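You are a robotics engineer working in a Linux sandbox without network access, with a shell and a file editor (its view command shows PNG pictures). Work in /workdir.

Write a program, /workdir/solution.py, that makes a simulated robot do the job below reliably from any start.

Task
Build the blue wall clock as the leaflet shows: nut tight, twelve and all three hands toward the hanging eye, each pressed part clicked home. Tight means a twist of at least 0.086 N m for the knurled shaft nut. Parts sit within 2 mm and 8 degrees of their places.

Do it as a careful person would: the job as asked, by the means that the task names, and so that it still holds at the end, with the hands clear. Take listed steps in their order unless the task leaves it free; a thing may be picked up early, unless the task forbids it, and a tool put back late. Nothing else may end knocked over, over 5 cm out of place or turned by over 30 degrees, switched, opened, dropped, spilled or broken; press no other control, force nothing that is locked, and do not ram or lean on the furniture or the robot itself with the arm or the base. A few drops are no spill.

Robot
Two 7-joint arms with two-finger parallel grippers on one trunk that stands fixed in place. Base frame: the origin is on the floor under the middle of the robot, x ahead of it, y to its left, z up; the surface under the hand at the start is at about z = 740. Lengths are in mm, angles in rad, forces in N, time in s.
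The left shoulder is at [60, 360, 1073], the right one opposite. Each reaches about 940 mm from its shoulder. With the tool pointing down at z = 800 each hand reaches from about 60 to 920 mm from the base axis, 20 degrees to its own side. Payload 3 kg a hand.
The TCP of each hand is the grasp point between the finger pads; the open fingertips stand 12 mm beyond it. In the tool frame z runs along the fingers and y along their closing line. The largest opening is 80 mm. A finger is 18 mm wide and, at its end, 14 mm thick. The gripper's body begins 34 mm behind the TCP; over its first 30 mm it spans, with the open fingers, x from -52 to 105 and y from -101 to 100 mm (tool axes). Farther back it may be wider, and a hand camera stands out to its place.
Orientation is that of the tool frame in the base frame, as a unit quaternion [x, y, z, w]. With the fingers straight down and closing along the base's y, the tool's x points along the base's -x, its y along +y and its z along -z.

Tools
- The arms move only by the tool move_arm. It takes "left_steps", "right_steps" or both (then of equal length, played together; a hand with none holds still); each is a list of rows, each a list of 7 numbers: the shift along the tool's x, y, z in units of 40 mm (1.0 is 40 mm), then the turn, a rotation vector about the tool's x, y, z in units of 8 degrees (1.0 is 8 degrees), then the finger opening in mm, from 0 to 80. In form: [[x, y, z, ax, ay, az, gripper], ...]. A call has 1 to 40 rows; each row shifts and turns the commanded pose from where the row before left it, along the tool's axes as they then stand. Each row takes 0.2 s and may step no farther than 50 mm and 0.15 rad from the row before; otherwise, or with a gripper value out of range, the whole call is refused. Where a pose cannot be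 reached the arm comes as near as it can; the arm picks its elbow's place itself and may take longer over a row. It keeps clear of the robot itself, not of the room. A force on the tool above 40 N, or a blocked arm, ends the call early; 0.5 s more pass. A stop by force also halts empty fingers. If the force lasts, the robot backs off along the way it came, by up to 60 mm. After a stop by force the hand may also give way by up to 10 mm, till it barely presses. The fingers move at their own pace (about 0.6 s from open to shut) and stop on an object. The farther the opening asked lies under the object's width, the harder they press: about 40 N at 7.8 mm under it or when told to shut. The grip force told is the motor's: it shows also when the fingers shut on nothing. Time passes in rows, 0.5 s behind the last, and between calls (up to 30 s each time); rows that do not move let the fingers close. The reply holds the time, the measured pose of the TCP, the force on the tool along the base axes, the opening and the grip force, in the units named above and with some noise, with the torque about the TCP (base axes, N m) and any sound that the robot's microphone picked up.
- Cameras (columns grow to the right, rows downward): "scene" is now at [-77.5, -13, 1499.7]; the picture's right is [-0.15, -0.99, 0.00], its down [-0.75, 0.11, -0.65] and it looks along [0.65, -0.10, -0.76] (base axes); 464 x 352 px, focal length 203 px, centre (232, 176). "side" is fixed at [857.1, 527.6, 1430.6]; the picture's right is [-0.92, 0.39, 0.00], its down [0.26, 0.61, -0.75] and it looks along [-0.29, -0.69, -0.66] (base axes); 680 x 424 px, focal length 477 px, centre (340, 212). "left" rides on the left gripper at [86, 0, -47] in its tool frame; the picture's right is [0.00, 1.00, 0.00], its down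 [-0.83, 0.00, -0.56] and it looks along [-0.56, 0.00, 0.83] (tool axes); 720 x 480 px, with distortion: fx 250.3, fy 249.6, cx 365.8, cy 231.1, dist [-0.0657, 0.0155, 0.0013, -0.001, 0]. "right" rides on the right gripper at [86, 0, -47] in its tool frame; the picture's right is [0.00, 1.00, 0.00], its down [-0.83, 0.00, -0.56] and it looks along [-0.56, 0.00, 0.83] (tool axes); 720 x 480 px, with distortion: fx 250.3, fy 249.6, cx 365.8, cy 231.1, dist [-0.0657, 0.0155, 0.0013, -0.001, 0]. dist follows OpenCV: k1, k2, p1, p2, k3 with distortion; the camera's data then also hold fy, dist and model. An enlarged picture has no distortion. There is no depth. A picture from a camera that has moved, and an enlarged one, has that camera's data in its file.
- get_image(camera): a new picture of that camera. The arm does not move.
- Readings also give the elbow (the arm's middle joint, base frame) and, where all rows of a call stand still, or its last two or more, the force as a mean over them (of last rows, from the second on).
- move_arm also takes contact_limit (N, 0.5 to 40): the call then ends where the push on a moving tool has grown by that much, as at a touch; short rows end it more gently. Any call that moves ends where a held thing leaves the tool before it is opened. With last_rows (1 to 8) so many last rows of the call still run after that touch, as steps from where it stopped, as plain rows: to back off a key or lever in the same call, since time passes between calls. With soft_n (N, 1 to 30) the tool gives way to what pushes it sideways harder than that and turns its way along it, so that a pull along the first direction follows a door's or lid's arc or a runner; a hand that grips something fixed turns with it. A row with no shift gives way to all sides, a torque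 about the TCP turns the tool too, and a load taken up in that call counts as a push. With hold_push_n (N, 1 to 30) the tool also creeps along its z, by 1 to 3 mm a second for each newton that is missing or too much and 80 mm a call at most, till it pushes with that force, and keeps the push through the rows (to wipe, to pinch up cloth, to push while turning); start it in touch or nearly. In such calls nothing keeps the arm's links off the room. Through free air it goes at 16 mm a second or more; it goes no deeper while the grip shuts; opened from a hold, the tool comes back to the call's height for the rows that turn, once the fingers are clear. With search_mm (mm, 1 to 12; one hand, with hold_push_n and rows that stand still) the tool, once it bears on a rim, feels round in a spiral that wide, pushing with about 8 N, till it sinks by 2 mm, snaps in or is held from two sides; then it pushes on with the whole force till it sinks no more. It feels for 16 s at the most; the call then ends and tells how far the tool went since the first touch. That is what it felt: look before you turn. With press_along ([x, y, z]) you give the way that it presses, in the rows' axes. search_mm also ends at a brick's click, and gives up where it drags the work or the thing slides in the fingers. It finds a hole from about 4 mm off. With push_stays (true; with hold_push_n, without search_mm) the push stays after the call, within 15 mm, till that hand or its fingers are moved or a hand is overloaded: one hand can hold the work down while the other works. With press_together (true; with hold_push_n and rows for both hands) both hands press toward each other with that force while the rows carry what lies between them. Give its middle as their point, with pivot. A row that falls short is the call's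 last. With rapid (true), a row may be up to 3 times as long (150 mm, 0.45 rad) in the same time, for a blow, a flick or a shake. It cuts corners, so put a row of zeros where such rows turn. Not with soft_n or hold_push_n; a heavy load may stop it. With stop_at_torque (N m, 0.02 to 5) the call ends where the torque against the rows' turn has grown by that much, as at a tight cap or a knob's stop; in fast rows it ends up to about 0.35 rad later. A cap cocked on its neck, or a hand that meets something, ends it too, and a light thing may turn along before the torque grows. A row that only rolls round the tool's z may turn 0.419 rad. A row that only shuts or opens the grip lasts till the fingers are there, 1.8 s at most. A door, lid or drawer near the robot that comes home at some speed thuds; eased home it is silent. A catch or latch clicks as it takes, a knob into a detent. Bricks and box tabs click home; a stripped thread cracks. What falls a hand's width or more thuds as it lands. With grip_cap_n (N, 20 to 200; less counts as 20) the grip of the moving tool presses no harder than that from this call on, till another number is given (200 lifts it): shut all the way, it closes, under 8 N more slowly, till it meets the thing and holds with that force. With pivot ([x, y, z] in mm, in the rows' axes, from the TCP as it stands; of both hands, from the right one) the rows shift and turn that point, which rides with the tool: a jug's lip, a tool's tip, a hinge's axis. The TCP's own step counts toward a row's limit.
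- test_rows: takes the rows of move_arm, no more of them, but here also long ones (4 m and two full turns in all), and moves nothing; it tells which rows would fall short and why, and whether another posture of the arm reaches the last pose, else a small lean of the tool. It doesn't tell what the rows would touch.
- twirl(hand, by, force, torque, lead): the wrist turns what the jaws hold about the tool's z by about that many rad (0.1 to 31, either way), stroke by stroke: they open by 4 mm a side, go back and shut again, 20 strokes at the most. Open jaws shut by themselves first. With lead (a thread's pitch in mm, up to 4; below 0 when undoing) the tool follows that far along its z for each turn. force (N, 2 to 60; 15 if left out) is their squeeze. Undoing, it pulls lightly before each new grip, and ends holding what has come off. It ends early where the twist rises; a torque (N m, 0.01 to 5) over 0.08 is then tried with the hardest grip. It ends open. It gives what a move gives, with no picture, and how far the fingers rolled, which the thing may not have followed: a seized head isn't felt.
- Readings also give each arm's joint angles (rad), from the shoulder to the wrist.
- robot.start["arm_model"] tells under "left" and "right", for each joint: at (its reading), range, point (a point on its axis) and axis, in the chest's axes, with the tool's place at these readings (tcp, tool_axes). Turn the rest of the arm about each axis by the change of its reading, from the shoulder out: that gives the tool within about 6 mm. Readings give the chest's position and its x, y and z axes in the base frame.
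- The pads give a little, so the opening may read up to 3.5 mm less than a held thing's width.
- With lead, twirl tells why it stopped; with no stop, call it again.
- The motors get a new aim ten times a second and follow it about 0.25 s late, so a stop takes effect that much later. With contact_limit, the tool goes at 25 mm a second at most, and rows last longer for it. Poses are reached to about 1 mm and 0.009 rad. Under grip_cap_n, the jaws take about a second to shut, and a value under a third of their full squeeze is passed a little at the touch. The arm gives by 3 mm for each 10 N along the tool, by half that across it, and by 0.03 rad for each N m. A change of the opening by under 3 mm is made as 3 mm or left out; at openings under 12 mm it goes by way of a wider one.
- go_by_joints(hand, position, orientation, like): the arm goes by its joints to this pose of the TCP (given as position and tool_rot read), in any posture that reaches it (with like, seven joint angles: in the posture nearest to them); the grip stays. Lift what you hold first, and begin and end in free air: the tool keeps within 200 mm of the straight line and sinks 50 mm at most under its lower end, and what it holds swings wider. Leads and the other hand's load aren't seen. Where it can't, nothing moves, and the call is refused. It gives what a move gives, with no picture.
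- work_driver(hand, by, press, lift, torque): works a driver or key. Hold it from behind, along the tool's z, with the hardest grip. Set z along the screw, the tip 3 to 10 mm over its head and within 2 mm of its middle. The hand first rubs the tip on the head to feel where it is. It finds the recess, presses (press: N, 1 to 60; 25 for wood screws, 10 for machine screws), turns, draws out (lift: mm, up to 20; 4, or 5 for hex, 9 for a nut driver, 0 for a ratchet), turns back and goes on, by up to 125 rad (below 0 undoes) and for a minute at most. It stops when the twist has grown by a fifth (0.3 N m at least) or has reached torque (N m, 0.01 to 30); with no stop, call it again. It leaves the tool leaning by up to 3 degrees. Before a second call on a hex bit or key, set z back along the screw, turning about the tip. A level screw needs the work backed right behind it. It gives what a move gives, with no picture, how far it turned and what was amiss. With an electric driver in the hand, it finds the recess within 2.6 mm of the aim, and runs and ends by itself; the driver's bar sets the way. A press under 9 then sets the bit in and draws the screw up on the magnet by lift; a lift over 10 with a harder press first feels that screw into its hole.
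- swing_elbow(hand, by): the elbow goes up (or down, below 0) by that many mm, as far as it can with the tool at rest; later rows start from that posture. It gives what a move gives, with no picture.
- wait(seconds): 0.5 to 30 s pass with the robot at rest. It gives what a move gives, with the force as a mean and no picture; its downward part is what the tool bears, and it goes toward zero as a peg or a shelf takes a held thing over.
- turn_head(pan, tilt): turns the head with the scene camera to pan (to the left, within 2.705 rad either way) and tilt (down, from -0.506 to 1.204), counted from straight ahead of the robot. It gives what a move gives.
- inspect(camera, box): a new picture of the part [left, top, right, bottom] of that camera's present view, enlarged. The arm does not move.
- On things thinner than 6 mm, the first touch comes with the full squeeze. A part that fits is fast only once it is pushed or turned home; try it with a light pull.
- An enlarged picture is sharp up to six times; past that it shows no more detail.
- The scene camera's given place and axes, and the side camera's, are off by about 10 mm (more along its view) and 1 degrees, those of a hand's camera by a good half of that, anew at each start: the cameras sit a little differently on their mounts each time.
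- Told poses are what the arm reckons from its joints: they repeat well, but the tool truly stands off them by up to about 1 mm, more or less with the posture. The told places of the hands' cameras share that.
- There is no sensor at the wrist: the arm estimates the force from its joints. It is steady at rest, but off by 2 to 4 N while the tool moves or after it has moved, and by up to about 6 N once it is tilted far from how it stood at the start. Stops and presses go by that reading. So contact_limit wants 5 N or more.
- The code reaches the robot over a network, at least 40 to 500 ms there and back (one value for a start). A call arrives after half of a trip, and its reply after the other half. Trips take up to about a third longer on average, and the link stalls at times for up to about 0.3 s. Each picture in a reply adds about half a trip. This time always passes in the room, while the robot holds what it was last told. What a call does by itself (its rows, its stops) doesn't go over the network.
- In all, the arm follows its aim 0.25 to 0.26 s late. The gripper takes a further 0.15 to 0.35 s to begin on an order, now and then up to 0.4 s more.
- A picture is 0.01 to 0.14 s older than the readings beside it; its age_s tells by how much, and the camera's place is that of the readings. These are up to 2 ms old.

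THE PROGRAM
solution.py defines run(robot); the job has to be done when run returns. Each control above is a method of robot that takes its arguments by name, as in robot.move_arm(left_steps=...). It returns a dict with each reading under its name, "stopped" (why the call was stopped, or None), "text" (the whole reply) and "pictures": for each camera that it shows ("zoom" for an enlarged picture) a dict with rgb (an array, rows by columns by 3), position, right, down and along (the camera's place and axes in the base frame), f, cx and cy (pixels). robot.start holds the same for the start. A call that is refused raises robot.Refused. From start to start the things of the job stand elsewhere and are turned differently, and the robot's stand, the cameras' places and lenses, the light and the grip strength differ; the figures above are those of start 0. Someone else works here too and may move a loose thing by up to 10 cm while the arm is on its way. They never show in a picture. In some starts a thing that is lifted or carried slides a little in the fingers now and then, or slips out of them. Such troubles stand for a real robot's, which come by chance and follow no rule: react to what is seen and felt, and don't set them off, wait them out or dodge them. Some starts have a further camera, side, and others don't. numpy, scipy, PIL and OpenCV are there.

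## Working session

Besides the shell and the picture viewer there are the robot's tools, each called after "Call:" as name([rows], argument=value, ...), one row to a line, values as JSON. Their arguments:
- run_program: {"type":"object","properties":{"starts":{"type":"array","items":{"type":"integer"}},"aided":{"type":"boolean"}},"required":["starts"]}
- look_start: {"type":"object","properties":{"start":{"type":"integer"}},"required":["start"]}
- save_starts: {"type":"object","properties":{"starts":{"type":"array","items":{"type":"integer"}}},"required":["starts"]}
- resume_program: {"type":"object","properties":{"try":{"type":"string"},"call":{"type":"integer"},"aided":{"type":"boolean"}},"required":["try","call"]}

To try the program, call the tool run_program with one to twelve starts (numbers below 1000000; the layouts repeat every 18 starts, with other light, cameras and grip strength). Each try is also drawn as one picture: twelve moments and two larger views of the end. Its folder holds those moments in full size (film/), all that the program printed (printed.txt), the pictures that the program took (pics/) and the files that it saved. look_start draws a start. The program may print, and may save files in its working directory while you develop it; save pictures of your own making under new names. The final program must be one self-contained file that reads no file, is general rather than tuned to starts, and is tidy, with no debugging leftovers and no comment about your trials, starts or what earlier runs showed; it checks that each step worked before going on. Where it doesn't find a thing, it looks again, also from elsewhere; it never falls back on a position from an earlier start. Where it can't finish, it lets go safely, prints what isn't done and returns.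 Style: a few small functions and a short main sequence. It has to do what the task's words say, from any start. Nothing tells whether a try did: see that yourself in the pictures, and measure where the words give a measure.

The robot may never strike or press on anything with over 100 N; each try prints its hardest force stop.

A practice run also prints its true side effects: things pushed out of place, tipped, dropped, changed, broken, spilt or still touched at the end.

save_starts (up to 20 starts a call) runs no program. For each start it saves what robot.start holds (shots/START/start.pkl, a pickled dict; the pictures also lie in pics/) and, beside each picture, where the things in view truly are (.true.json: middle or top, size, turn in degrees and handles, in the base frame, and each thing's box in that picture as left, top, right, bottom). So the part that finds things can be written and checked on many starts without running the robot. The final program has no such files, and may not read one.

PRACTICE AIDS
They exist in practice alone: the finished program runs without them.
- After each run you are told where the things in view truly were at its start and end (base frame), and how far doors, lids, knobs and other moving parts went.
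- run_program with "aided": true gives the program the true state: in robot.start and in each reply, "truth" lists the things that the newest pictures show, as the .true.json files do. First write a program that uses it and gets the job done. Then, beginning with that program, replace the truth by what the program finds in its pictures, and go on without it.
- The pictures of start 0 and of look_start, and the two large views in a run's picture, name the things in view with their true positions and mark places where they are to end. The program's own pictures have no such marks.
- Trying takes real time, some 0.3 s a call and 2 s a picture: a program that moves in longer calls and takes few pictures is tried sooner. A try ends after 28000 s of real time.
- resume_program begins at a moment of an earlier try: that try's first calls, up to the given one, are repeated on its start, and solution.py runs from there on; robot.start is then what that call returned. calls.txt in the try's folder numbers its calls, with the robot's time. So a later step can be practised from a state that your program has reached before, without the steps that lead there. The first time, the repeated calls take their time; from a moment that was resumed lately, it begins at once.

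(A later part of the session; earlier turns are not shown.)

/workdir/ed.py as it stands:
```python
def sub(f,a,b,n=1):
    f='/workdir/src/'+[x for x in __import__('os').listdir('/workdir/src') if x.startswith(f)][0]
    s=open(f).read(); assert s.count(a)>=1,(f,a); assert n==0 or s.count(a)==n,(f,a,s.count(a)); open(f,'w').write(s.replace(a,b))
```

Call:
run_program(starts=[12,0,1,2,4,6,15,14])

```text
start 12: the program ran to its end; ended at 578 s after 469 calls; force stops 0; side effects: none; picture: runs/017_start12/film.png
truly, at the start (base frame, mm): wooden clock case middle [607.0, 100.0, 751.0], turned -76.0 degrees; rubber shaft washer middle [418.0, 298.0, 760.0], turned -88.0 degrees; blue dial pan middle [610.0, 314.0, 760.0], turned -72.0 degrees; brass shaft washer middle [421.0, 243.0, 760.0], turned -88.0 degrees; quartz clock movement middle [412.0, 58.0, 759.0], turned -92.0 degrees; clock battery middle [374.0, 274.0, 756.0], turned 109.0 degrees; knurled shaft nut middle [423.0, 189.0, 762.0], turned -88.0 degrees; hour stud middle [392.0, -21.0, 761.0], turned -90.0 degrees; hour stud middle [348.0, -21.0, 761.0], turned -90.0 degrees; hour stud middle [392.0, -65.0, 761.0], turned -90.0 degrees; hour stud middle [348.0, -65.0, 761.0], turned -90.0 degrees; short clock hand middle [362.0, -118.0, 760.0], turned -90.0 degrees; long clock hand middle [371.0, -173.0, 760.0], turned -90.0 degrees; sweep hand middle [367.0, -228.0, 761.0], turned -90.0 degrees; glazed clock bezel middle [522.0, -114.0, 747.0], turned -94.0 degrees; dial rest middle [610.0, 314.0, 746.0], turned -72.0 degrees
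truly, at the end (base frame, mm): wooden clock case middle [606.0, 100.0, 751.0], turned -76.0 degrees; rubber shaft washer middle [593.0, 97.0, 763.0], turned -104.0 degrees; blue dial pan middle [593.0, 96.0, 772.0], turned -76.0 degrees; brass shaft washer middle [421.0, 243.0, 760.0], turned -88.0 degrees; quartz clock movement middle [598.0, 98.0, 764.0], turned -76.0 degrees; clock battery middle [575.0, 92.0, 754.0], turned -77.0 degrees; knurled shaft nut middle [423.0, 189.0, 762.0], turned -88.0 degrees; hour stud middle [392.0, -21.0, 761.0], turned -90.0 degrees; hour stud middle [348.0, -21.0, 761.0], turned -90.0 degrees; hour stud middle [392.0, -65.0, 761.0], turned -90.0 degrees; hour stud middle [348.0, -65.0, 761.0], turned -90.0 degrees; short clock hand middle [362.0, -118.0, 760.0], turned -90.0 degrees; long clock hand middle [371.0, -173.0, 760.0], turned -90.0 degrees; sweep hand middle [367.0, -228.0, 761.0], turned -90.0 degrees; glazed clock bezel middle [522.0, -114.0, 747.0], turned -94.0 degrees; knurled pillar nut middle [535.0, -523.0, 827.0], turned -90.0 degrees
dial: the movement is not to be seen
dial: the movement is not to be seen
dial: the movement is not to be seen
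dial: the movement is not to be seen
dial: the movement is not to be seen
dial: the movement is not to be seen
dial: the movement is not to be seen
Stopped: the dial is not fast in its place. Not built in: dial, brass washer, nut, stud at 12, stud at 3, stud at 6, stud at 9, short hand, long hand, sweep hand, bezel

start 0: the program ran to its end; ended at 415 s after 271 calls; force stops 0; side effects: none; picture: runs/017_start0/film.png
truly, at the start (base frame, mm): wooden clock case middle [750.0, -16.0, 751.0], turned -106.0 degrees; rubber shaft washer middle [560.0, 171.0, 760.0], turned -90.0 degrees; blue dial pan middle [715.0, 158.0, 760.0], turned -83.0 degrees; brass shaft washer middle [561.0, 116.0, 760.0], turned -90.0 degrees; quartz clock movement middle [579.0, -30.0, 759.0], turned 17.0 degrees; clock battery middle [458.0, 83.0, 747.0], turned -90.0 degrees; knurled shaft nut middle [561.0, 61.0, 762.0], turned -90.0 degrees; hour stud middle [554.0, -120.0, 761.0], turned -79.0 degrees; hour stud middle [510.0, -129.0, 761.0], turned -79.0 degrees; hour stud middle [562.0, -164.0, 761.0], turned -79.0 degrees; hour stud middle [519.0, -172.0, 761.0], turned -79.0 degrees; short clock hand middle [544.0, -221.0, 760.0], turned -79.0 degrees; long clock hand middle [563.0, -274.0, 760.0], turned -79.0 degrees; sweep hand middle [571.0, -328.0, 761.0], turned -79.0 degrees; glazed clock bezel middle [724.0, -310.0, 747.0], turned -89.0 degrees; washer board middle [560.0, 161.0, 750.0], turned -90.0 degrees
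truly, at the end (base frame, mm): wooden clock case middle [754.0, -23.0, 751.0], turned -104.0 degrees; rubber shaft washer middle [741.0, -19.0, 763.0], turned -103.0 degrees; blue dial pan middle [740.0, -19.0, 772.0], turned -104.0 degrees; brass shaft washer middle [561.0, 116.0, 760.0], turned -90.0 degrees; quartz clock movement middle [745.0, -21.0, 764.0], turned -104.0 degrees; clock battery middle [722.0, -15.0, 754.0], turned -106.0 degrees; knurled shaft nut middle [561.0, 61.0, 762.0], turned -90.0 degrees; hour stud middle [554.0, -120.0, 761.0], turned -79.0 degrees; hour stud middle [510.0, -129.0, 761.0], turned -79.0 degrees; hour stud middle [562.0, -164.0, 761.0], turned -79.0 degrees; hour stud middle [519.0, -172.0, 761.0], turned -79.0 degrees; short clock hand middle [544.0, -221.0, 760.0], turned -79.0 degrees; long clock hand middle [563.0, -274.0, 760.0], turned -79.0 degrees; sweep hand middle [571.0, -328.0, 761.0], turned -79.0 degrees; glazed clock bezel middle [724.0, -310.0, 747.0], turned -89.0 degrees; damaged dark wheel middle [620.0, -520.0, 787.0], turned -90.0 degrees
dial: the movement is not to be seen
dial: it is not seen in its seat
dial: it is not seen in its seat
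dial: it is not seen in its seat
dial: it is not seen in its seat
dial: it is not seen in its seat
dial: it is not seen in its seat
Stopped: the dial is not fast in its place. Not built in: dial, brass washer, nut, stud at 12, stud at 3, stud at 6, stud at 9, short hand, long hand, sweep hand, bezel

start 1: the program ran to its end; ended at 447 s after 488 calls; force stops 0; side effects: none; picture: runs/017_start1/film.png
truly, at the start (base frame, mm): wooden clock case middle [644.0, 10.0, 751.0], turned -83.0 degrees; rubber shaft washer middle [464.0, 222.0, 760.0], turned -88.0 degrees; blue dial pan middle [636.0, 198.0, 760.0], turned -78.0 degrees; brass shaft washer middle [466.0, 167.0, 760.0], turned -88.0 degrees; quartz clock movement middle [478.0, 29.0, 759.0], turned -87.0 degrees; clock battery middle [416.0, 348.0, 754.0], turned 90.0 degrees; knurled shaft nut middle [468.0, 112.0, 762.0], turned -88.0 degrees; hour stud middle [498.0, -48.0, 761.0], turned -95.0 degrees; hour stud middle [454.0, -44.0, 761.0], turned -95.0 degrees; hour stud middle [494.0, -92.0, 761.0], turned -95.0 degrees; hour stud middle [450.0, -88.0, 761.0], turned -95.0 degrees; short clock hand middle [460.0, -142.0, 760.0], turned -95.0 degrees; long clock hand middle [464.0, -198.0, 760.0], turned -95.0 degrees; sweep hand middle [456.0, -252.0, 761.0], turned -95.0 degrees; glazed clock bezel middle [649.0, -227.0, 747.0], turned 120.0 degrees; dial rest middle [636.0, 198.0, 746.0], turned -78.0 degrees
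truly, at the end (base frame, mm): wooden clock case middle [643.0, 9.0, 751.0], turned -84.0 degrees; rubber shaft washer middle [630.0, 8.0, 763.0], turned -111.0 degrees; blue dial pan middle [630.0, 8.0, 772.0], turned -83.0 degrees; brass shaft washer middle [466.0, 167.0, 760.0], turned -88.0 degrees; quartz clock movement middle [635.0, 8.0, 764.0], turned -84.0 degrees; clock battery middle [611.0, 5.0, 754.0], turned -83.0 degrees; knurled shaft nut middle [468.0, 112.0, 762.0], turned -88.0 degrees; hour stud middle [498.0, -48.0, 761.0], turned -95.0 degrees; hour stud middle [454.0, -44.0, 761.0], turned -95.0 degrees; hour stud middle [494.0, -92.0, 761.0], turned -95.0 degrees; hour stud middle [450.0, -88.0, 761.0], turned -95.0 degrees; short clock hand middle [460.0, -142.0, 760.0], turned -95.0 degrees; long clock hand middle [464.0, -198.0, 760.0], turned -95.0 degrees; sweep hand middle [456.0, -252.0, 761.0], turned -95.0 degrees; glazed clock bezel middle [649.0, -227.0, 747.0], turned 120.0 degrees; knurled pillar nut middle [585.0, -573.0, 827.0], turned -90.0 degrees
dial: the movement is not to be seen
dial: the movement is not to be seen
dial: the movement is not to be seen
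dial: the movement is not to be seen
dial: the movement is not to be seen
dial: the movement is not to be seen
dial: the movement is not to be seen
Stopped: the dial is not fast in its place. Not built in: dial, brass washer, nut, stud at 12, stud at 3, stud at 6, stud at 9, short hand, long hand, sweep hand, bezel

start 2: the program ran to its end; ended at 541 s after 458 calls; force stops 0; side effects: none; picture: runs/017_start2/film.png
truly, at the start (base frame, mm): wooden clock case middle [674.0, 212.0, 751.0], turned 85.0 degrees; rubber shaft washer middle [480.0, 388.0, 760.0], turned -97.0 degrees; blue dial pan middle [717.0, 404.0, 760.0], turned -78.0 degrees; brass shaft washer middle [473.0, 333.0, 760.0], turned -97.0 degrees; quartz clock movement middle [482.0, 185.0, 759.0], turned 7.0 degrees; clock battery middle [567.0, 469.0, 747.0], turned 160.0 degrees; knurled shaft nut middle [466.0, 279.0, 762.0], turned -97.0 degrees; hour stud middle [507.0, 83.0, 761.0], turned -86.0 degrees; hour stud middle [463.0, 79.0, 761.0], turned -86.0 degrees; hour stud middle [511.0, 39.0, 761.0], turned -86.0 degrees; hour stud middle [467.0, 35.0, 761.0], turned -86.0 degrees; short clock hand middle [486.0, -16.0, 760.0], turned -86.0 degrees; long clock hand middle [499.0, -71.0, 760.0], turned -86.0 degrees; sweep hand middle [500.0, -126.0, 761.0], turned -86.0 degrees; glazed clock bezel middle [678.0, -28.0, 747.0], turned 81.0 degrees; hands board middle [494.0, -31.0, 750.0], turned -86.0 degrees
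truly, at the end (base frame, mm): wooden clock case middle [674.0, 213.0, 751.0], turned 85.0 degrees; rubber shaft washer middle [688.0, 212.0, 763.0], turned -114.0 degrees; blue dial pan middle [688.0, 212.0, 772.0], turned 85.0 degrees; brass shaft washer middle [473.0, 334.0, 760.0], turned -98.0 degrees; quartz clock movement middle [683.0, 212.0, 764.0], turned 85.0 degrees; clock battery middle [707.0, 210.0, 754.0], turned 86.0 degrees; knurled shaft nut middle [466.0, 280.0, 762.0], turned -97.0 degrees; hour stud middle [507.0, 83.0, 761.0], turned -86.0 degrees; hour stud middle [463.0, 79.0, 761.0], turned -86.0 degrees; hour stud middle [511.0, 39.0, 761.0], turned -86.0 degrees; hour stud middle [467.0, 35.0, 761.0], turned -86.0 degrees; short clock hand middle [486.0, -16.0, 760.0], turned -86.0 degrees; long clock hand middle [499.0, -71.0, 760.0], turned -86.0 degrees; sweep hand middle [500.0, -126.0, 761.0], turned -86.0 degrees; glazed clock bezel middle [678.0, -28.0, 747.0], turned 81.0 degrees; train bridge middle [635.0, -510.0, 818.0], turned -90.0 degrees
battery: the fingers do not get down beside it
dial: the movement is not to be seen
dial: the movement is not to be seen
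dial: the movement is not to be seen
dial: the movement is not to be seen
dial: the movement is not to be seen
dial: the movement is not to be seen
dial: the movement is not to be seen
Stopped: the dial is not fast in its place. Not built in: dial, brass washer, nut, stud at 12, stud at 3, stud at 6, stud at 9, short hand, long hand, sweep hand, bezel

start 4: the program ran to its end; ended at 515 s after 484 calls; force stops 0; side effects: none; picture: runs/017_start4/film.png
truly, at the start (base frame, mm): wooden clock case middle [646.0, -2.0, 751.0], turned -87.0 degrees; rubber shaft washer middle [465.0, 188.0, 760.0], turned -92.0 degrees; blue dial pan middle [612.0, 159.0, 760.0], turned -101.0 degrees; brass shaft washer middle [463.0, 133.0, 760.0], turned -92.0 degrees; quartz clock movement middle [640.0, -161.0, 759.0], turned -174.0 degrees; clock battery middle [403.0, 152.0, 747.0], turned -97.0 degrees; knurled shaft nut middle [462.0, 78.0, 762.0], turned -92.0 degrees; hour stud middle [473.0, -64.0, 761.0], turned -89.0 degrees; hour stud middle [429.0, -65.0, 761.0], turned -89.0 degrees; hour stud middle [474.0, -108.0, 761.0], turned -89.0 degrees; hour stud middle [430.0, -109.0, 761.0], turned -89.0 degrees; short clock hand middle [446.0, -161.0, 760.0], turned -89.0 degrees; long clock hand middle [456.0, -216.0, 760.0], turned -89.0 degrees; sweep hand middle [453.0, -271.0, 761.0], turned -89.0 degrees; glazed clock bezel middle [716.0, -326.0, 747.0], turned 23.0 degrees; dial rest middle [612.0, 159.0, 746.0], turned -101.0 degrees
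truly, at the end (base frame, mm): wooden clock case middle [646.0, -3.0, 751.0], turned -88.0 degrees; rubber shaft washer middle [632.0, -4.0, 763.0], turned -119.0 degrees; blue dial pan middle [632.0, -4.0, 772.0], turned -88.0 degrees; brass shaft washer middle [463.0, 133.0, 760.0], turned -92.0 degrees; quartz clock movement middle [637.0, -3.0, 764.0], turned -88.0 degrees; clock battery middle [613.0, -4.0, 754.0], turned -88.0 degrees; knurled shaft nut middle [462.0, 78.0, 762.0], turned -92.0 degrees; hour stud middle [473.0, -64.0, 761.0], turned -89.0 degrees; hour stud middle [429.0, -65.0, 761.0], turned -89.0 degrees; hour stud middle [474.0, -108.0, 761.0], turned -89.0 degrees; hour stud middle [430.0, -109.0, 761.0], turned -89.0 degrees; short clock hand middle [446.0, -161.0, 760.0], turned -89.0 degrees; long clock hand middle [456.0, -216.0, 760.0], turned -89.0 degrees; sweep hand middle [453.0, -271.0, 761.0], turned -89.0 degrees; glazed clock bezel middle [716.0, -326.0, 747.0], turned 23.0 degrees; damaged dark wheel middle [520.0, -520.0, 787.0], turned -90.0 degrees
battery: the fingers do not get down beside it
dial: the movement is not to be seen
dial: the movement is not to be seen
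dial: the movement is not to be seen
dial: the movement is not to be seen
dial: the movement is not to be seen
dial: the movement is not to be seen
dial: the movement is not to be seen
Stopped: the dial is not fast in its place. Not built in: dial, brass washer, nut, stud at 12, stud at 3, stud at 6, stud at 9, short hand, long hand, sweep hand, bezel

start 6: the program ran to its end; ended at 452 s after 427 calls; force stops 0; side effects: none; picture: runs/017_start6/film.png
truly, at the start (base frame, mm): wooden clock case middle [743.0, 90.0, 751.0], turned -74.0 degrees; rubber shaft washer middle [549.0, 394.0, 760.0], turned -91.0 degrees; blue dial pan middle [766.0, 330.0, 760.0], turned -105.0 degrees; brass shaft washer middle [548.0, 339.0, 760.0], turned -91.0 degrees; quartz clock movement middle [585.0, 121.0, 759.0], turned -81.0 degrees; clock battery middle [597.0, 397.0, 756.0], turned 13.0 degrees; knurled shaft nut middle [547.0, 284.0, 762.0], turned -91.0 degrees; hour stud middle [544.0, 15.0, 761.0], turned -88.0 degrees; hour stud middle [500.0, 14.0, 761.0], turned -88.0 degrees; hour stud middle [545.0, -29.0, 761.0], turned -88.0 degrees; hour stud middle [501.0, -30.0, 761.0], turned -88.0 degrees; short clock hand middle [518.0, -83.0, 760.0], turned -88.0 degrees; long clock hand middle [529.0, -137.0, 760.0], turned -88.0 degrees; sweep hand middle [528.0, -192.0, 761.0], turned -88.0 degrees; glazed clock bezel middle [733.0, -154.0, 747.0], turned 128.0 degrees; hands board middle [526.0, -97.0, 750.0], turned -88.0 degrees
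truly, at the end (base frame, mm): wooden clock case middle [743.0, 90.0, 751.0], turned -74.0 degrees; rubber shaft washer middle [729.0, 86.0, 763.0], turned -120.0 degrees; blue dial pan middle [730.0, 86.0, 772.0], turned -74.0 degrees; brass shaft washer middle [548.0, 339.0, 760.0], turned -91.0 degrees; quartz clock movement middle [734.0, 88.0, 764.0], turned -74.0 degrees; clock battery middle [711.0, 81.0, 755.0], turned -75.0 degrees; knurled shaft nut middle [547.0, 284.0, 762.0], turned -91.0 degrees; hour stud middle [544.0, 15.0, 761.0], turned -88.0 degrees; hour stud middle [500.0, 14.0, 761.0], turned -88.0 degrees; hour stud middle [545.0, -29.0, 761.0], turned -88.0 degrees; hour stud middle [501.0, -30.0, 761.0], turned -88.0 degrees; short clock hand middle [518.0, -83.0, 760.0], turned -88.0 degrees; long clock hand middle [529.0, -137.0, 760.0], turned -88.0 degrees; sweep hand middle [528.0, -192.0, 761.0], turned -88.0 degrees; glazed clock bezel middle [733.0, -154.0, 747.0], turned 128.0 degrees; knurled pillar nut middle [685.0, -473.0, 827.0], turned -90.0 degrees
dial: the left arm did not get through
dial: it is not where it was
dial: the movement is not to be seen
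dial: the movement is not to be seen
dial: the movement is not to be seen
dial: the movement is not to be seen
dial: the movement is not to be seen
Stopped: the dial is not fast in its place. Not built in: dial, brass washer, nut, stud at 12, stud at 3, stud at 6, stud at 9, short hand, long hand, sweep hand, bezel

start 15: the program ran to its end; ended at 532 s after 496 calls; force stops 0; side effects: none; picture: runs/017_start15/film.png
truly, at the start (base frame, mm): wooden clock case middle [639.0, -44.0, 751.0], turned -88.0 degrees; rubber shaft washer middle [458.0, 231.0, 760.0], turned -91.0 degrees; blue dial pan middle [605.0, 179.0, 760.0], turned -83.0 degrees; brass shaft washer middle [457.0, 176.0, 760.0], turned -91.0 degrees; quartz clock movement middle [430.0, -7.0, 759.0], turned -138.0 degrees; clock battery middle [559.0, 321.0, 747.0], turned 39.0 degrees; knurled shaft nut middle [456.0, 121.0, 762.0], turned -91.0 degrees; hour stud middle [469.0, -115.0, 761.0], turned -82.0 degrees; hour stud middle [426.0, -121.0, 761.0], turned -82.0 degrees; hour stud middle [476.0, -158.0, 761.0], turned -82.0 degrees; hour stud middle [432.0, -164.0, 761.0], turned -82.0 degrees; short clock hand middle [454.0, -215.0, 760.0], turned -82.0 degrees; long clock hand middle [470.0, -268.0, 760.0], turned -82.0 degrees; sweep hand middle [475.0, -323.0, 761.0], turned -82.0 degrees; glazed clock bezel middle [730.0, -268.0, 747.0], turned 84.0 degrees; dial rest middle [605.0, 179.0, 746.0], turned -83.0 degrees
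truly, at the end (base frame, mm): wooden clock case middle [639.0, -40.0, 751.0], turned -87.0 degrees; rubber shaft washer middle [625.0, -41.0, 763.0], turned -118.0 degrees; blue dial pan middle [626.0, -41.0, 772.0], turned -87.0 degrees; brass shaft washer middle [457.0, 176.0, 760.0], turned -91.0 degrees; quartz clock movement middle [630.0, -41.0, 764.0], turned -87.0 degrees; clock battery middle [607.0, -42.0, 755.0], turned -88.0 degrees; knurled shaft nut middle [456.0, 121.0, 762.0], turned -91.0 degrees; hour stud middle [469.0, -115.0, 761.0], turned -82.0 degrees; hour stud middle [426.0, -121.0, 761.0], turned -82.0 degrees; hour stud middle [476.0, -158.0, 761.0], turned -82.0 degrees; hour stud middle [432.0, -164.0, 761.0], turned -82.0 degrees; short clock hand middle [454.0, -215.0, 760.0], turned -82.0 degrees; long clock hand middle [470.0, -268.0, 760.0], turned -82.0 degrees; sweep hand middle [475.0, -323.0, 761.0], turned -82.0 degrees; glazed clock bezel middle [730.0, -268.0, 747.0], turned 84.0 degrees; knurled pillar nut middle [585.0, -573.0, 827.0], turned -90.0 degrees
battery: it is not where it was
dial: the movement is not to be seen
dial: the movement is not to be seen
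dial: the movement is not to be seen
dial: the movement is not to be seen
dial: the movement is not to be seen
dial: the movement is not to be seen
dial: the movement is not to be seen
Stopped: the dial is not fast in its place. Not built in: dial, brass washer, nut, stud at 12, stud at 3, stud at 6, stud at 9, short hand, long hand, sweep hand, bezel

start 14: the program ran to its end; ended at 442 s after 495 calls; force stops 0; side effects: none; picture: runs/017_start14/film.png
truly, at the start (base frame, mm): wooden clock case middle [726.0, 147.0, 751.0], turned -80.0 degrees; rubber shaft washer middle [538.0, 376.0, 760.0], turned -83.0 degrees; blue dial pan middle [719.0, 362.0, 760.0], turned -82.0 degrees; brass shaft washer middle [545.0, 322.0, 760.0], turned -83.0 degrees; quartz clock movement middle [568.0, 159.0, 759.0], turned 147.0 degrees; clock battery middle [604.0, 460.0, 747.0], turned -176.0 degrees; knurled shaft nut middle [552.0, 267.0, 762.0], turned -83.0 degrees; hour stud middle [561.0, 25.0, 761.0], turned -95.0 degrees; hour stud middle [518.0, 29.0, 761.0], turned -95.0 degrees; hour stud middle [558.0, -19.0, 761.0], turned -95.0 degrees; hour stud middle [514.0, -15.0, 761.0], turned -95.0 degrees; short clock hand middle [524.0, -69.0, 760.0], turned -95.0 degrees; long clock hand middle [529.0, -125.0, 760.0], turned -95.0 degrees; sweep hand middle [521.0, -179.0, 761.0], turned -95.0 degrees; glazed clock bezel middle [763.0, -111.0, 747.0], turned 162.0 degrees; hands board middle [530.0, -85.0, 750.0], turned -95.0 degrees
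truly, at the end (base frame, mm): wooden clock case middle [725.0, 147.0, 751.0], turned -80.0 degrees; rubber shaft washer middle [712.0, 145.0, 763.0], turned -105.0 degrees; blue dial pan middle [712.0, 145.0, 772.0], turned -80.0 degrees; brass shaft washer middle [545.0, 322.0, 760.0], turned -83.0 degrees; quartz clock movement middle [717.0, 146.0, 764.0], turned -80.0 degrees; clock battery middle [693.0, 142.0, 754.0], turned -80.0 degrees; knurled shaft nut middle [552.0, 267.0, 762.0], turned -83.0 degrees; hour stud middle [561.0, 25.0, 761.0], turned -95.0 degrees; hour stud middle [518.0, 29.0, 761.0], turned -95.0 degrees; hour stud middle [558.0, -19.0, 761.0], turned -95.0 degrees; hour stud middle [514.0, -15.0, 761.0], turned -95.0 degrees; short clock hand middle [524.0, -69.0, 760.0], turned -95.0 degrees; long clock hand middle [529.0, -125.0, 760.0], turned -95.0 degrees; sweep hand middle [521.0, -179.0, 761.0], turned -95.0 degrees; glazed clock bezel middle [763.0, -111.0, 747.0], turned 162.0 degrees; knurled pillar nut middle [685.0, -473.0, 827.0], turned -90.0 degrees
movement: it is not where it was
battery: it is not where it was
dial: it has left the fingers
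dial: the movement is not to be seen
dial: the movement is not to be seen
dial: the movement is not to be seen
dial: the movement is not to be seen
dial: the movement is not to be seen
dial: the movement is not to be seen
Stopped: the dial is not fast in its place. Not built in: dial, brass washer, nut, stud at 12, stud at 3, stud at 6, stud at 9, short hand, long hand, sweep hand, bezel
```

```bash
cd /workdir; cat > lg.sh <<'E'
#!/bin/bash
# lg.sh RUN FROMCALL TOCALL
awk -v a=$2 -v b=${3:-99999} '{ if (match($0,/#[0-9]+/)) n=substr($0,RSTART+1,RLENGTH-1)+0; if (n>=a && n<=b) print }' runs/${1/_/_start}/log.txt | sed -E 's/ Mz [-0-9.]*//; s/stopped in row ([0-9]+) \((left|right) hand\): the force on the tool changed by as much as was asked; the commanded pose is now the measured one/TOUCH/; s/; the commanded pose is now the measured one//; s/ moved \[/ d[/; s/ [0-9.]+s$//; s/ +\| *$//; s/([0-9]\.[0-9])0 /\1 /g; s/ t[0-9.]+ / /; s/ -?0\.[0-4] -?0\.[0-4]\]/]/g' | cut -c1-${W:-200}
E
chmod +x lg.sh; for s in 0 6 14 15; do grep -n -m3 -B1 '^!!' runs/017_start$s/log.txt | grep -o '#[0-9]*\|!!.*' | tr '\n' ' '; echo; done; grep -h 'check z' -B1 runs/017_start*/log.txt | grep -A1 'check dial' | cut -c1-100 | grep -v '^--' | paste - - | awk '{print $1,$11,$NF}' | head -20
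```

```text
#243 !! dial: the movement is not to be seen #247 !! dial: it is not seen in its seat #251 !! dial: it is not seen in its seat 
#192 !! dial: the left arm did not get through #197 !! dial: it is not where it was #264 !! dial: the movement is not to be seen 
#71 !! movement: it is not where it was #124 !! battery: it is not where it was #209 !! dial: it has left the fingers 
#122 !! battery: it is not where it was #256 !! dial: the movement is not to be seen #296 !! dial: the movement is not to be seen 
see#211 q0.45 1.68
see#199 q0.98 -0.37
see#200 q0.98 -0.31
see#203 q0.99 0.00
see#204 q0.99 -0.03
see#238 q0.99 -0.24
see#239 q0.99 -0.25
see#218 q0.99 -0.41
see#219 q0.99 -0.50
see#216 q0.92 -0.60
see#217 q0.91 -0.59
see#218 q0.96 -0.41
see#219 q0.97 -0.42
see#227 q0.96 -0.04
see#228 q0.98 0.20
```

```bash
cd /workdir; ./lg.sh 017_0 186 212; echo; ./lg.sh 017_0 243 247; echo ---6; ./lg.sh 017_6 187 206; echo ---14; ./lg.sh 017_14 69 77;  ./lg.sh 017_14 123 130; ./lg.sh 017_14 203 220; echo ---15; ./lg.sh 017_15 121 128; grep -h 'seek \(battery\|movement\)' runs/017_start1[45]/log.txt | head -3 | cut -c1-90
```

```text
see#186 grab dial [715.05 158.72 754.61 | -82.7] q1.0 d[-0.17 -0.21 -0.13 | -0.0]
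  #187 l [665.3 121.3 800.6 | -53.0] w14.4/14 g0 F 0.5 -0.1 1.0
see#188 grab dial [715.26 158.64 754.69 | -82.7] q0.96 d[0.1 0.2 0.08 | -0.0]
  #189 l [665.3 119.9 790.8 | -52.9] w14.4/14 g0 F 2.1 -0.6 2.0
  #190 l [665.5 121.3 789.9 | -52.9] w14.4/14 g0 F 1.1 -0.1 0.6
  #191 l [665.4 120.0 788.8 | -52.9] w14.4/14 g0 F 1.8 0.8 0.7
  #192 l [665.7 119.7 776.1 | -52.9] w14.4/14 g0 F 1.0 0.0 0.7 contact=8
  #193 l [665.5 119.7 776.0 | -52.9] w1.1/0 g40 F 0.5 0.0 0.9 grip_ca=200.0
  #194 l [665.5 119.7 776.0 | -52.9] w1.1/0 g40 F 0.6 0.0 0.9
   grabbed [715.07 158.7 754.79 | -82.7] cost 57 left
hand#195 dial [-0.96 62.47 -20.63 | -30.9] q0.72 was [-1.07 63.12 -21.05 | -29.8]
  #196 l [665.3 120.3 784.8 | -52.9] w1.1/0 g40 F 1.8 -0.2 -1.9
  #197 l [665.2 120.3 820.1 | -52.9] w1.1/0 g40 F 0.7 -0.9 -2.4
==== #197 insert dial clock [739.84 -15.98 739.96 | -104.1]
  #198 l [721.6 -42.7 840.2 | -73.0] w1.1/0 g40 F 0.2 -0.2 -0.6
see#199 see_clock movement [741.15 -15.74 745.23 | -104.1] q0.55 d[-0.55 1.21 0.98 | -0.1]
hand#200 dial [-0.85 62.3 -21.27 | -30.9 -0.6 -0.5] q0.71 was [-0.96 62.47 -20.63 | -30.9]
  #201 l [681.5 -34.0 813.8 | -73.5] w1.1/0 g40 F 1.2 -0.4 -0.8
  #202 l [682.4 -35.6 806.1 | -73.5] w1.1/0 g40 F 1.0 0.4 1.0
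  #203 l [681.4 -34.3 807.0 | -73.5] w1.1/0 g40 F 0.9 -0.9 0.1
   off after settle [0.11 -0.21 19.17 | -0.2 -0.6 -0.4]
  #204 l [680.8 -34.9 795.0 | -73.2] w1.1/0 g40 F 0.6 0.0 1.7 contact=6 | stopped in row 11 (left hand): the force on the tool changed by as much as was asked; the commanded pose now lies on the row's
   off after lower [0.5 -0.72 7.52 | 0.1 -0.5 -0.1]
  #205 l [682.2 -37.7 786.8 | -73.4] w1.1/0 g40 F 3.5 5.7 6.2 hold_pu=8 search_=3 | the left tool went since the first touch: [0.8, -3.5, -0.2]
   off after stay [3.1 1.47 -0.68 | -0.1 -0.5 -0.1]
  #206 l [682.2 -37.7 786.8 | -73.3] w1.1/0 g40 F 3.7 5.5 5.8
  #207 l [681.9 -38.0 786.8 | -73.1] w1.1/0 g40 F 2.8 4.1 5.2
  #208 l [681.6 -37.7 787.0 | -73.1] w1.1/0 g40 F 3.6 2.1 2.0
  #209 l [679.6 -38.4 785.5 | -73.2] w6.5/7 g0 F 2.2 0.7 0.2
  #210 l [679.4 -38.6 821.1 | -73.2] w6.5/7 g0 F 0.9 0.7 -1.9
==== #210 check dial clock [741.15 -15.74 740.93 | -104.1]
see#211 check dial [739.99 -17.39 768.31 | -104.8] q0.45 d[1.88 -0.73 -0.32 | -0.7]
   check z 1.68
==== #211 push_home dial clock [741.15 -15.74 740.93 | -104.1]
  #212 l [420.3 521.2 1077.8 | 0.0] w6.5/7 g0 F 1.5 -0.5 0.3

likely#243 movement r330 []
!! dial: the movement is not to be seen
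  #244 r [645.8 -101.9 1009.9 | -0.1 15.2 -0.1] w14.0/14 g0 F 0.4 0.9 1.3
  #245 r [645.8 -101.9 1009.9 | -0.1 15.2 -0.1] w20.2/20 g0 F 0.4 0.8 1.4
  #246 r [646.0 -101.5 1044.7 | -0.1 15.1 -0.1] w20.2/20 g0 F 0.8 1.6 -2.3
==== #246 check dial clock [741.15 -15.74 740.93 | -104.1]
see#247 check dial [742.36 -17.05 765.05 | -107.5] q0.22 d[0.98 1.49 -3.58 | -3.4]
!! dial: it is not seen in its seat
---6
  #187 l [721.6 283.9 774.3 | -45.0] w1.1/0 g33 F 1.6 0.2 -1.7 grip_ca=200.0
  #188 l [721.6 283.9 774.3 | -45.0] w1.1/0 g33 F 1.7 0.1 -1.7
   grabbed [765.96 329.03 753.79 | -104.8] cost 47 left
hand#189 dial [-0.41 62.56 -20.13 | -60.4] q0.95 was [-0.57 63.27 -20.51 | -59.7]
  #190 l [721.6 284.3 784.3 | -45.0] w1.1/0 g33 F 3.9 0.4 -2.4
  #191 l [721.8 284.9 818.4 | -45.0] w6.5/0 g0 F 2.3 2.1 -1.3
==== #191 insert dial clock [729.4 85.98 740.97 | -74.1]
  #192 l [721.1 284.5 824.7 | -45.0] w0.0/0 g26 F 1.6 0.9 -0.3  | stopped in row 1 (left hand): the held thing left the tool
!! dial: the left arm did not get through
  #193 l [721.3 284.6 824.3 | -45.0] w0.0/0 g26 F 2.7 1.0 0.2
  #194 l [721.3 284.6 824.3 | -45.0] w6.1/6 g0 F 2.7 1.0 0.2
  #195 l [721.6 284.6 858.8 | -45.0] w6.1/6 g0 F 4.1 0.8 -1.7
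==== #195 grab dial clock [729.4 85.98 740.97 | -74.1]
  #196 l [807.8 338.4 868.7 | 15.3] w14.1/14 g0 F 3.3 -0.4 -0.5
see#197 grab dial [757.76 320.71 753.64 | -109.1] q0.23 d[10.13 -5.81 -0.15 | -4.3]
!! dial: it is not where it was
  #198 l [807.8 338.4 868.8 | 15.3] w14.1/14 g0 F 3.3 -0.5 -0.4
  #199 l [807.8 338.4 868.8 | 15.3] w19.9/20 g0 F 3.3 -0.4 -0.5
  #200 l [807.8 338.7 903.4 | 15.3] w19.9/20 g0 F 1.1 0.1 -2.7
  #201 l [698.8 332.6 1010.0 | -0.3 15.1 -0.3] w19.9/20 g0 F 3.0 0.3 -2.2
likely#202 dial r130 [(0.41, 750, 324)]
see#203 seek dial [754.13 320.48 754.21 | -106.2] q1.0 d[3.17 -3.55 0.42 | -106.2]
==== #203 grab dial clock [729.4 85.98 740.97 | -74.1]
  #204 l [785.0 289.2 867.3 | -46.2] w14.1/14 g0 F 1.7 2.0 -0.4
see#205 grab dial [752.89 320.02 753.49 | -106.2] q1.0 d[0.78 -1.06 -0.72 | 0.0]
  #206 l [798.4 364.2 799.3 | -46.2] w14.1/14 g0 F 5.1 1.3 -2.9
---14
see#69 grab movement [571.63 162.39 739.61 | 147.0] q0.91 d[0.42 -0.62 -0.5 | -0.0]
  #70 l [571.5 162.5 793.1 | -122.8] w24.1/24 g0 F 0.3 0.7 -0.2
see#71 grab movement [570.6 162.58 739.62 | 147.5] q0.09 d[0.97 0.4 0.01 | 0.5]
!! movement: it is not where it was
  #72 l [571.4 162.4 793.1 | -122.8] w24.1/24 g0 F 0.4 0.7 -0.5
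  #73 l [571.5 162.4 793.1 | -122.8] w30.2/30 g0 F 0.5 0.8 -0.5
  #74 l [571.2 162.3 827.7 | -122.8] w30.2/30 g0 F 0.2 1.0 -1.7
  #75 l [571.5 162.1 1009.9 | 0.2 14.9 -0.2] w30.2/30 g0 F -0.8 0.7 -1.0
likely#76 movement r130 [(0.26, 594, 92), (0.26, 595, 108), (0.24, 581, 100), (0.2, 561, 111), (0.2, 700, 133), (0.18, 694, 151)]
see#77 seek movement [595.69 107.86 739.6 | 149.5] q0.87 d[-0.43 0.66 -0.51 | -0.5]
==== #77 grab movement clock [713.19 144.13 738.16 | -79.7]
  #123 l [673.7 464.7 825.7 | 4.4] w23.5/24 g0 F -0.3 0.4 0.2
see#124 grab battery [621.29 461.32 747.09 | 4.4 1.1 0.0] q0.45 d[1.55 0.46 -1.06 | -0.1 0.7 0.0]
!! battery: it is not where it was
  #125 l [673.9 464.5 825.9 | 4.4] w23.5/24 g0 F -0.2 0.4 0.3
  #126 l [673.9 464.5 825.9 | 4.4] w29.6/30 g0 F -0.2 0.3 0.3
  #127 l [673.6 464.4 860.6 | 4.4] w29.6/30 g0 F 0.1 2.0 -2.3
  #128 l [619.5 460.6 1011.3 | 0.0 15.1 0.2] w29.6/30 g0 F -0.5 0.6 0.9
likely#129 battery r130 [(0.62, 604, 460), (0.15, 587, 475), (0.15, 587, 442), (0.15, 571, 458)]
see#130 seek battery [602.72 459.7 752.69 | -175.9 -6.0 0.0] q0.9 d[2.22 0.67 4.52 | -5.9 -6.0 -0.0]
==== #130 grab battery clock [712.79 144.39 740.16 | -79.7]
  #203 l [696.1 303.4 774.6 | -21.8] w1.3/0 g43 F 1.2 1.1 -0.1 grip_ca=200.0
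  #204 l [696.1 303.4 774.6 | -21.8] w1.3/0 g43 F 1.2 1.2 -0.2
   grabbed [719.61 361.71 753.64 | -81.7] cost 43 left
hand#205 dial [0.19 62.58 -20.94 | -59.9] q0.98 was [0.21 62.75 -21.33 | -59.9]
  #206 l [695.7 303.6 783.5 | -21.7] w1.3/0 g43 F -0.2 -0.3 -2.3
  #207 l [695.8 303.5 818.9 | -21.8 0.1 0.5] w0.0/0 g34 F 0.9 0.8 -1.1  | stopped in row 2 (left hand): the held thing left the tool
==== #207 insert dial clock [711.97 144.57 740.03 | -79.8]
  #208 l [769.7 127.5 840.7 | -20.0] w0.0/0 g34 F 0.2 1.9 0.4
see#209 see_clock movement [711.77 144.46 744.7 | -79.8] q0.87 d[0.07 -0.21 0.37 | -0.0]
!! dial: it has left the fingers
  #210 l [769.7 128.0 840.6 | -20.0] w0.0/0 g34 F 0.2 2.0 0.4
  #211 l [769.7 128.0 840.6 | -20.0] w6.1/6 g0 F 0.2 2.0 0.3
  #212 l [769.9 127.9 875.6 | -20.0] w6.1/6 g0 F 0.5 0.7 -0.8
  #213 l [699.8 362.0 1009.3 | 0.2 15.1 -0.2] w6.1/6 g0 F -0.4 -1.1 0.8
likely#214 dial r130 [(0.5, 725, 344)]
see#215 seek dial [716.6 348.64 753.21 | -83.1] q1.0 d[-9.01 3.93 -0.42 | -83.1]
==== #215 grab dial clock [711.77 144.46 740.4 | -79.8]
  #216 l [756.1 332.6 866.1 | -23.2] w14.1/14 g0 F 0.0 0.5 -1.0
see#217 grab dial [716.16 348.67 753.66 | -83.1] q1.0 d[-0.09 -0.43 0.45 | 0.0]
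  #218 l [740.6 406.8 799.2 | -23.1] w14.1/14 g0 F 1.0 0.5 -0.2
see#219 grab dial [716.21 348.8 754.04 | -83.1] q0.97 d[-0.12 0.06 0.38 | -0.1]
  #220 l [740.8 406.4 790.7 | -23.1] w14.1/14 g0 F 0.5 1.7 0.5
---15
  #121 l [548.0 312.2 778.4 | 39.6 -0.6 0.0] w23.8/24 g0 F 1.2 0.8 0.9
see#122 grab battery [561.21 321.44 745.58 | 39.4] q0.0 d[0.14 -1.41 -0.0 | -0.0]
!! battery: it is not where it was
  #123 l [548.2 312.1 778.5 | 39.6 -0.5 0.1] w23.8/24 g0 F 0.7 0.7 0.9
  #124 l [548.1 312.1 778.5 | 39.6 -0.5 0.1] w29.9/30 g0 F 0.9 0.6 0.8
  #125 l [548.8 312.3 813.4 | 39.6 -0.6 0.0] w29.9/30 g0 F 2.6 -0.4 -1.3
  #126 l [560.4 321.6 1010.0 | 0.1 15.3 -0.1] w29.9/30 g0 F 0.8 -0.9 -0.5
likely#127 battery r130 [(0.68, 645, 364), (0.15, 667, 345), (0.15, 667, 376), (0.15, 678, 363)]
see#128 seek battery [644.4 364.66 747.37 | -13.4 1.3 -0.0] q1.0 d[-0.9 -0.06 0.52 | -3.4 1.3 -0.0]
==== #128 grab battery clock [626.18 -40.66 740.07 | -87.1]
see#29 seek battery [619.79 460.75 748.17 | 4.4 0.5 -0.0] q0.62 moved [-2.42 -0.44 -2.83 |
see#41 seek movement [571.65 161.64 740.10 | 147.0 -0.0 0.0] q0.95 moved [0.56 0.23 0.10 |
see#77 seek movement [595.69 107.86 739.60 | 149.5 -0.0 0.0] q0.87 moved [-0.43 0.66 -0.51
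```

```bash
cd /workdir; python3 sh.py 560 3 017_0:195,199,211 017_14:29r 2>/dev/null || python3 sh.py 560 3 017_0:195,199,211; grep 'cal \|see_clock' runs/017_start0/log.txt | cut -c1-120 | head -16
```

```text
cal right True [-0.88 4.81 -14.26 | -0.2 -0.1 -0.2]
cal left True [-5.63 -3.21 -2.99 | -0.7 -1.0 0.5]
see#85 see_clock case [736.69 -12.34 739.97 | -105.5 0.0 0.0] q0.79 moved [-0.23 -1.80 0.49 | 0.1 0.0 0.0] 2.9s
see#88 see_clock case [737.04 -12.79 739.82 | -105.6 0.0 0.0] q0.67 moved [0.34 0.45 -0.16 | -0.1 0.0 0.0] 2.0s
see#98 see_clock case [735.31 -11.89 739.68 | -105.6 -0.0 0.0] q0.73 moved [-0.15 -1.50 -0.37 | -0.1 0.0 0.0] 2.2s
see#113 see_clock case [736.53 -12.19 739.92 | -105.7 -0.0 -0.0] q0.70 moved [-0.04 1.26 0.24 | -0.0 0.0 -0.0] 1.7s
see#129 see_clock movement [736.82 -12.57 744.73 | -105.6 -0.0 0.0] q0.92 moved [0.29 0.38 0.51 | 0.1 -0.0 0.0] 2.1s
see#132 see_clock movement [737.26 -12.25 744.55 | -105.8 -0.0 0.0] q0.89 moved [-0.43 0.34 -0.17 | -0.2 -0.0 -0.0] 1.9s
see#142 see_clock movement [740.88 -15.74 744.89 | -104.1 -0.0 0.0] q0.92 moved [1.88 4.75 -0.06 | 1.5 -0.0 0.0] 1.9s
see#155 see_clock movement [740.87 -15.93 744.36 | -104.1 -0.0 0.0] q0.85 moved [0.18 0.04 -0.53 | -0.0 -0.0 -0.0] 2.1s
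see#170 see_clock movement [741.05 -16.21 744.71 | -104.1 -0.0 0.0] q0.95 moved [0.23 0.24 0.35 | 0.1 -0.0 0.0] 2.4s
see#173 see_clock movement [741.16 -15.65 744.65 | -104.0 -0.0 0.0] q0.82 moved [-0.57 -0.03 -0.06 | 0.0 -0.0 0.0] 2.0s
see#180 see_clock movement [739.87 -16.00 744.22 | -104.1 -0.0 0.0] q0.75 moved [0.67 -1.20 -0.41 | -0.0 -0.0 0.0] 1.6s
see#182 see_clock movement [739.84 -15.98 744.26 | -104.1 -0.0 0.0] q0.77 moved [-0.01 -0.03 0.04 | -0.0 -0.0 -0.0] 1.9s
see#199 see_clock movement [741.15 -15.74 745.23 | -104.1 -0.0 0.0] q0.55 moved [-0.55 1.21 0.98 | -0.1 -0.0 -0.0] 2.8s
see#214 see_clock movement [740.82 -19.07 745.03 | -110.9 -0.0 0.0] q0.10 moved [3.31 0.49 -0.20 | -6.7 -0.0 -0.0] 2.0s
```

View /tmp/a.png

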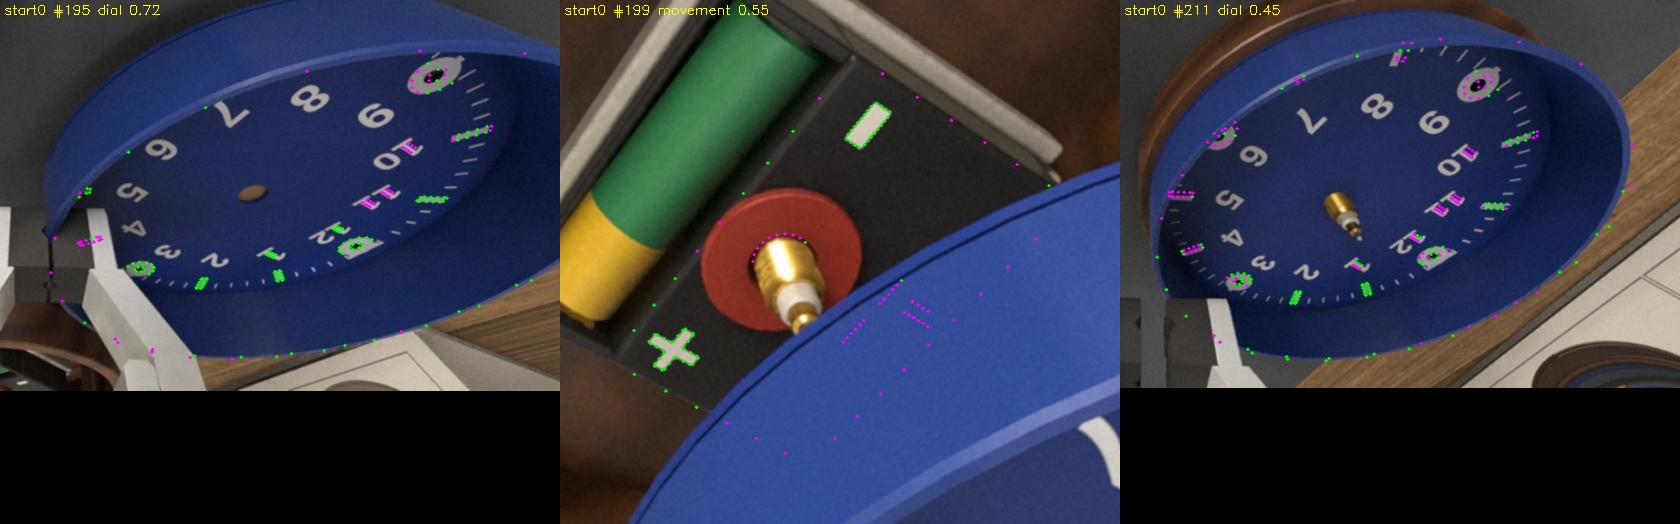

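```bash
cd /workdir
cat mock2.py
```

```text
"""kinematic dry run with perfect sight"""
import sys, pickle, json, glob, time
from lib import *
NAMES={'case':('wooden clock case',-13.5),'movement':('quartz clock movement',-5),'battery':('clock battery',0),'rubber':('rubber shaft washer',0),'dial':('blue dial pan',0),'brass':('brass shaft washer',0),'nut':('knurled shaft nut',0),'stud':('hour stud',0),'short':('short clock hand',-15),'long':('long clock hand',-23.5),'sweep':('sweep hand',-19),'bezel':('glazed clock bezel',0)}
def things(s):
    T={}
    for f in glob.glob(f'/workdir/shots/{s}/pics/*.true.json'):
        for t in json.load(open(f))['things']: T[t['name'],tuple(t['centre'])]=t
    return list(T.values())
def true_poses(T,part):
    n,dy=NAMES[part.name.split()[0]]
    return [pose(*t['centre'][:2],t['centre'][2] if part.rolls else TABLE+part.rest,t['yaw'])@pose(y=dy) for t in T if t['name']==n]
if __name__=='__main__':
  import lib
  G=lib.__dict__
  class Robot:
    class Refused(Exception): pass
    def __init__(s,k):
        s.start=pickle.load(open(f'/workdir/shots/{k}/start.pkl','rb')); s.r={a:b for a,b in s.start.items() if a!='pictures'}; s.r.update(text='',stopped=None); s.t=0; s.n=0; s.span=0; s.w=0; s.tw=[0,0]
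    def move_arm(s,**kw):
        s.t+=.7; s.n+=1
        for h in('left','right'):
            rows=kw.get(h+'_steps',[]); assert len(rows)<=40
            for row in rows:
                json.dumps(row); assert norm(row[:3])<=1.25 and (norm(row[3:6])*8<=8.59 or not any(row[:5]) and row[5]<3) and 0<=row[6]<=80,row
                q=Rot.from_quat(s.r[h+'_tool_rot']); s.r[h+'_position']=np.array(s.r[h+'_position'])+q.apply(np.array(row[:3])*40)
                s.r[h+'_tool_rot']=(q*Rot.from_rotvec(np.radians(np.array(row[3:6])*8))).as_quat(); s.r[h+'_gripper_width']=row[6] or s.w; s.t+=.2
                s.span=max(s.span,norm(s.r[h+'_position'][:2]-[60,360 if h=='left' else -360]))
        return dict(s.r,text='heard: snap' if 'search_mm' in kw or 'contact_limit' in kw else '')
  for k in [int(a) for a in sys.argv[1:]] or range(18):
    T=things(k); R=Robot(k); out=[]; spin=[0]
    def seek(arm,part,near,known):
        arm.travel(arm.near(tool_down((*near[:2], TABLE + 270), 0) @ pose(pitch=15), 640))
        return [m for m in true_poses(T,part) if all(o.distance(m[:2,3])>6 for o in known)][0]
    def see(arm,part,guess,within,turn=5,depth=0,side=2):
        if turn==30: spin[0]+=1; guess=guess@pose(yaw=25 if spin[0]<41 else -10)
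        return raised(guess,-2 if depth else 0),1,(None,None)
    g0=G.setdefault('_grab',G['grab']); d0=G.setdefault('_dn',G['draw_nearer'])
    def grab(b,p,plan): R.w=plan.grip.width; out.append(f'{p.name[:3]}{plan.arm.side[0].upper()}{plan.cost:.0f}'); g0(b,p,plan)
    def dn(b,s): out.append(f'DRAG{s[:2,3].astype(int).tolist()}'); d0(b,s)
    G.update(seek=seek,see=see,see_in_hand=lambda *a:None,fit=lambda s,m,*a:(m,1),grab=grab,draw_nearer=dn); Arm.calibrate=lambda s:True
    st=G.setdefault('_stay',Arm.stay)
    def stay(self,sec,**kw):
        if 'search_mm' in kw: self.lift(-13 if R.w==16.3 else -3)
        st(self,sec,**kw)
    Arm.stay=stay
    t0=time.time(); G['run'](R); print(k,f'{R.t:.0f}s {R.n} calls span {R.span:.0f} cpu {time.time()-t0:.0f}',' '.join(out))
```

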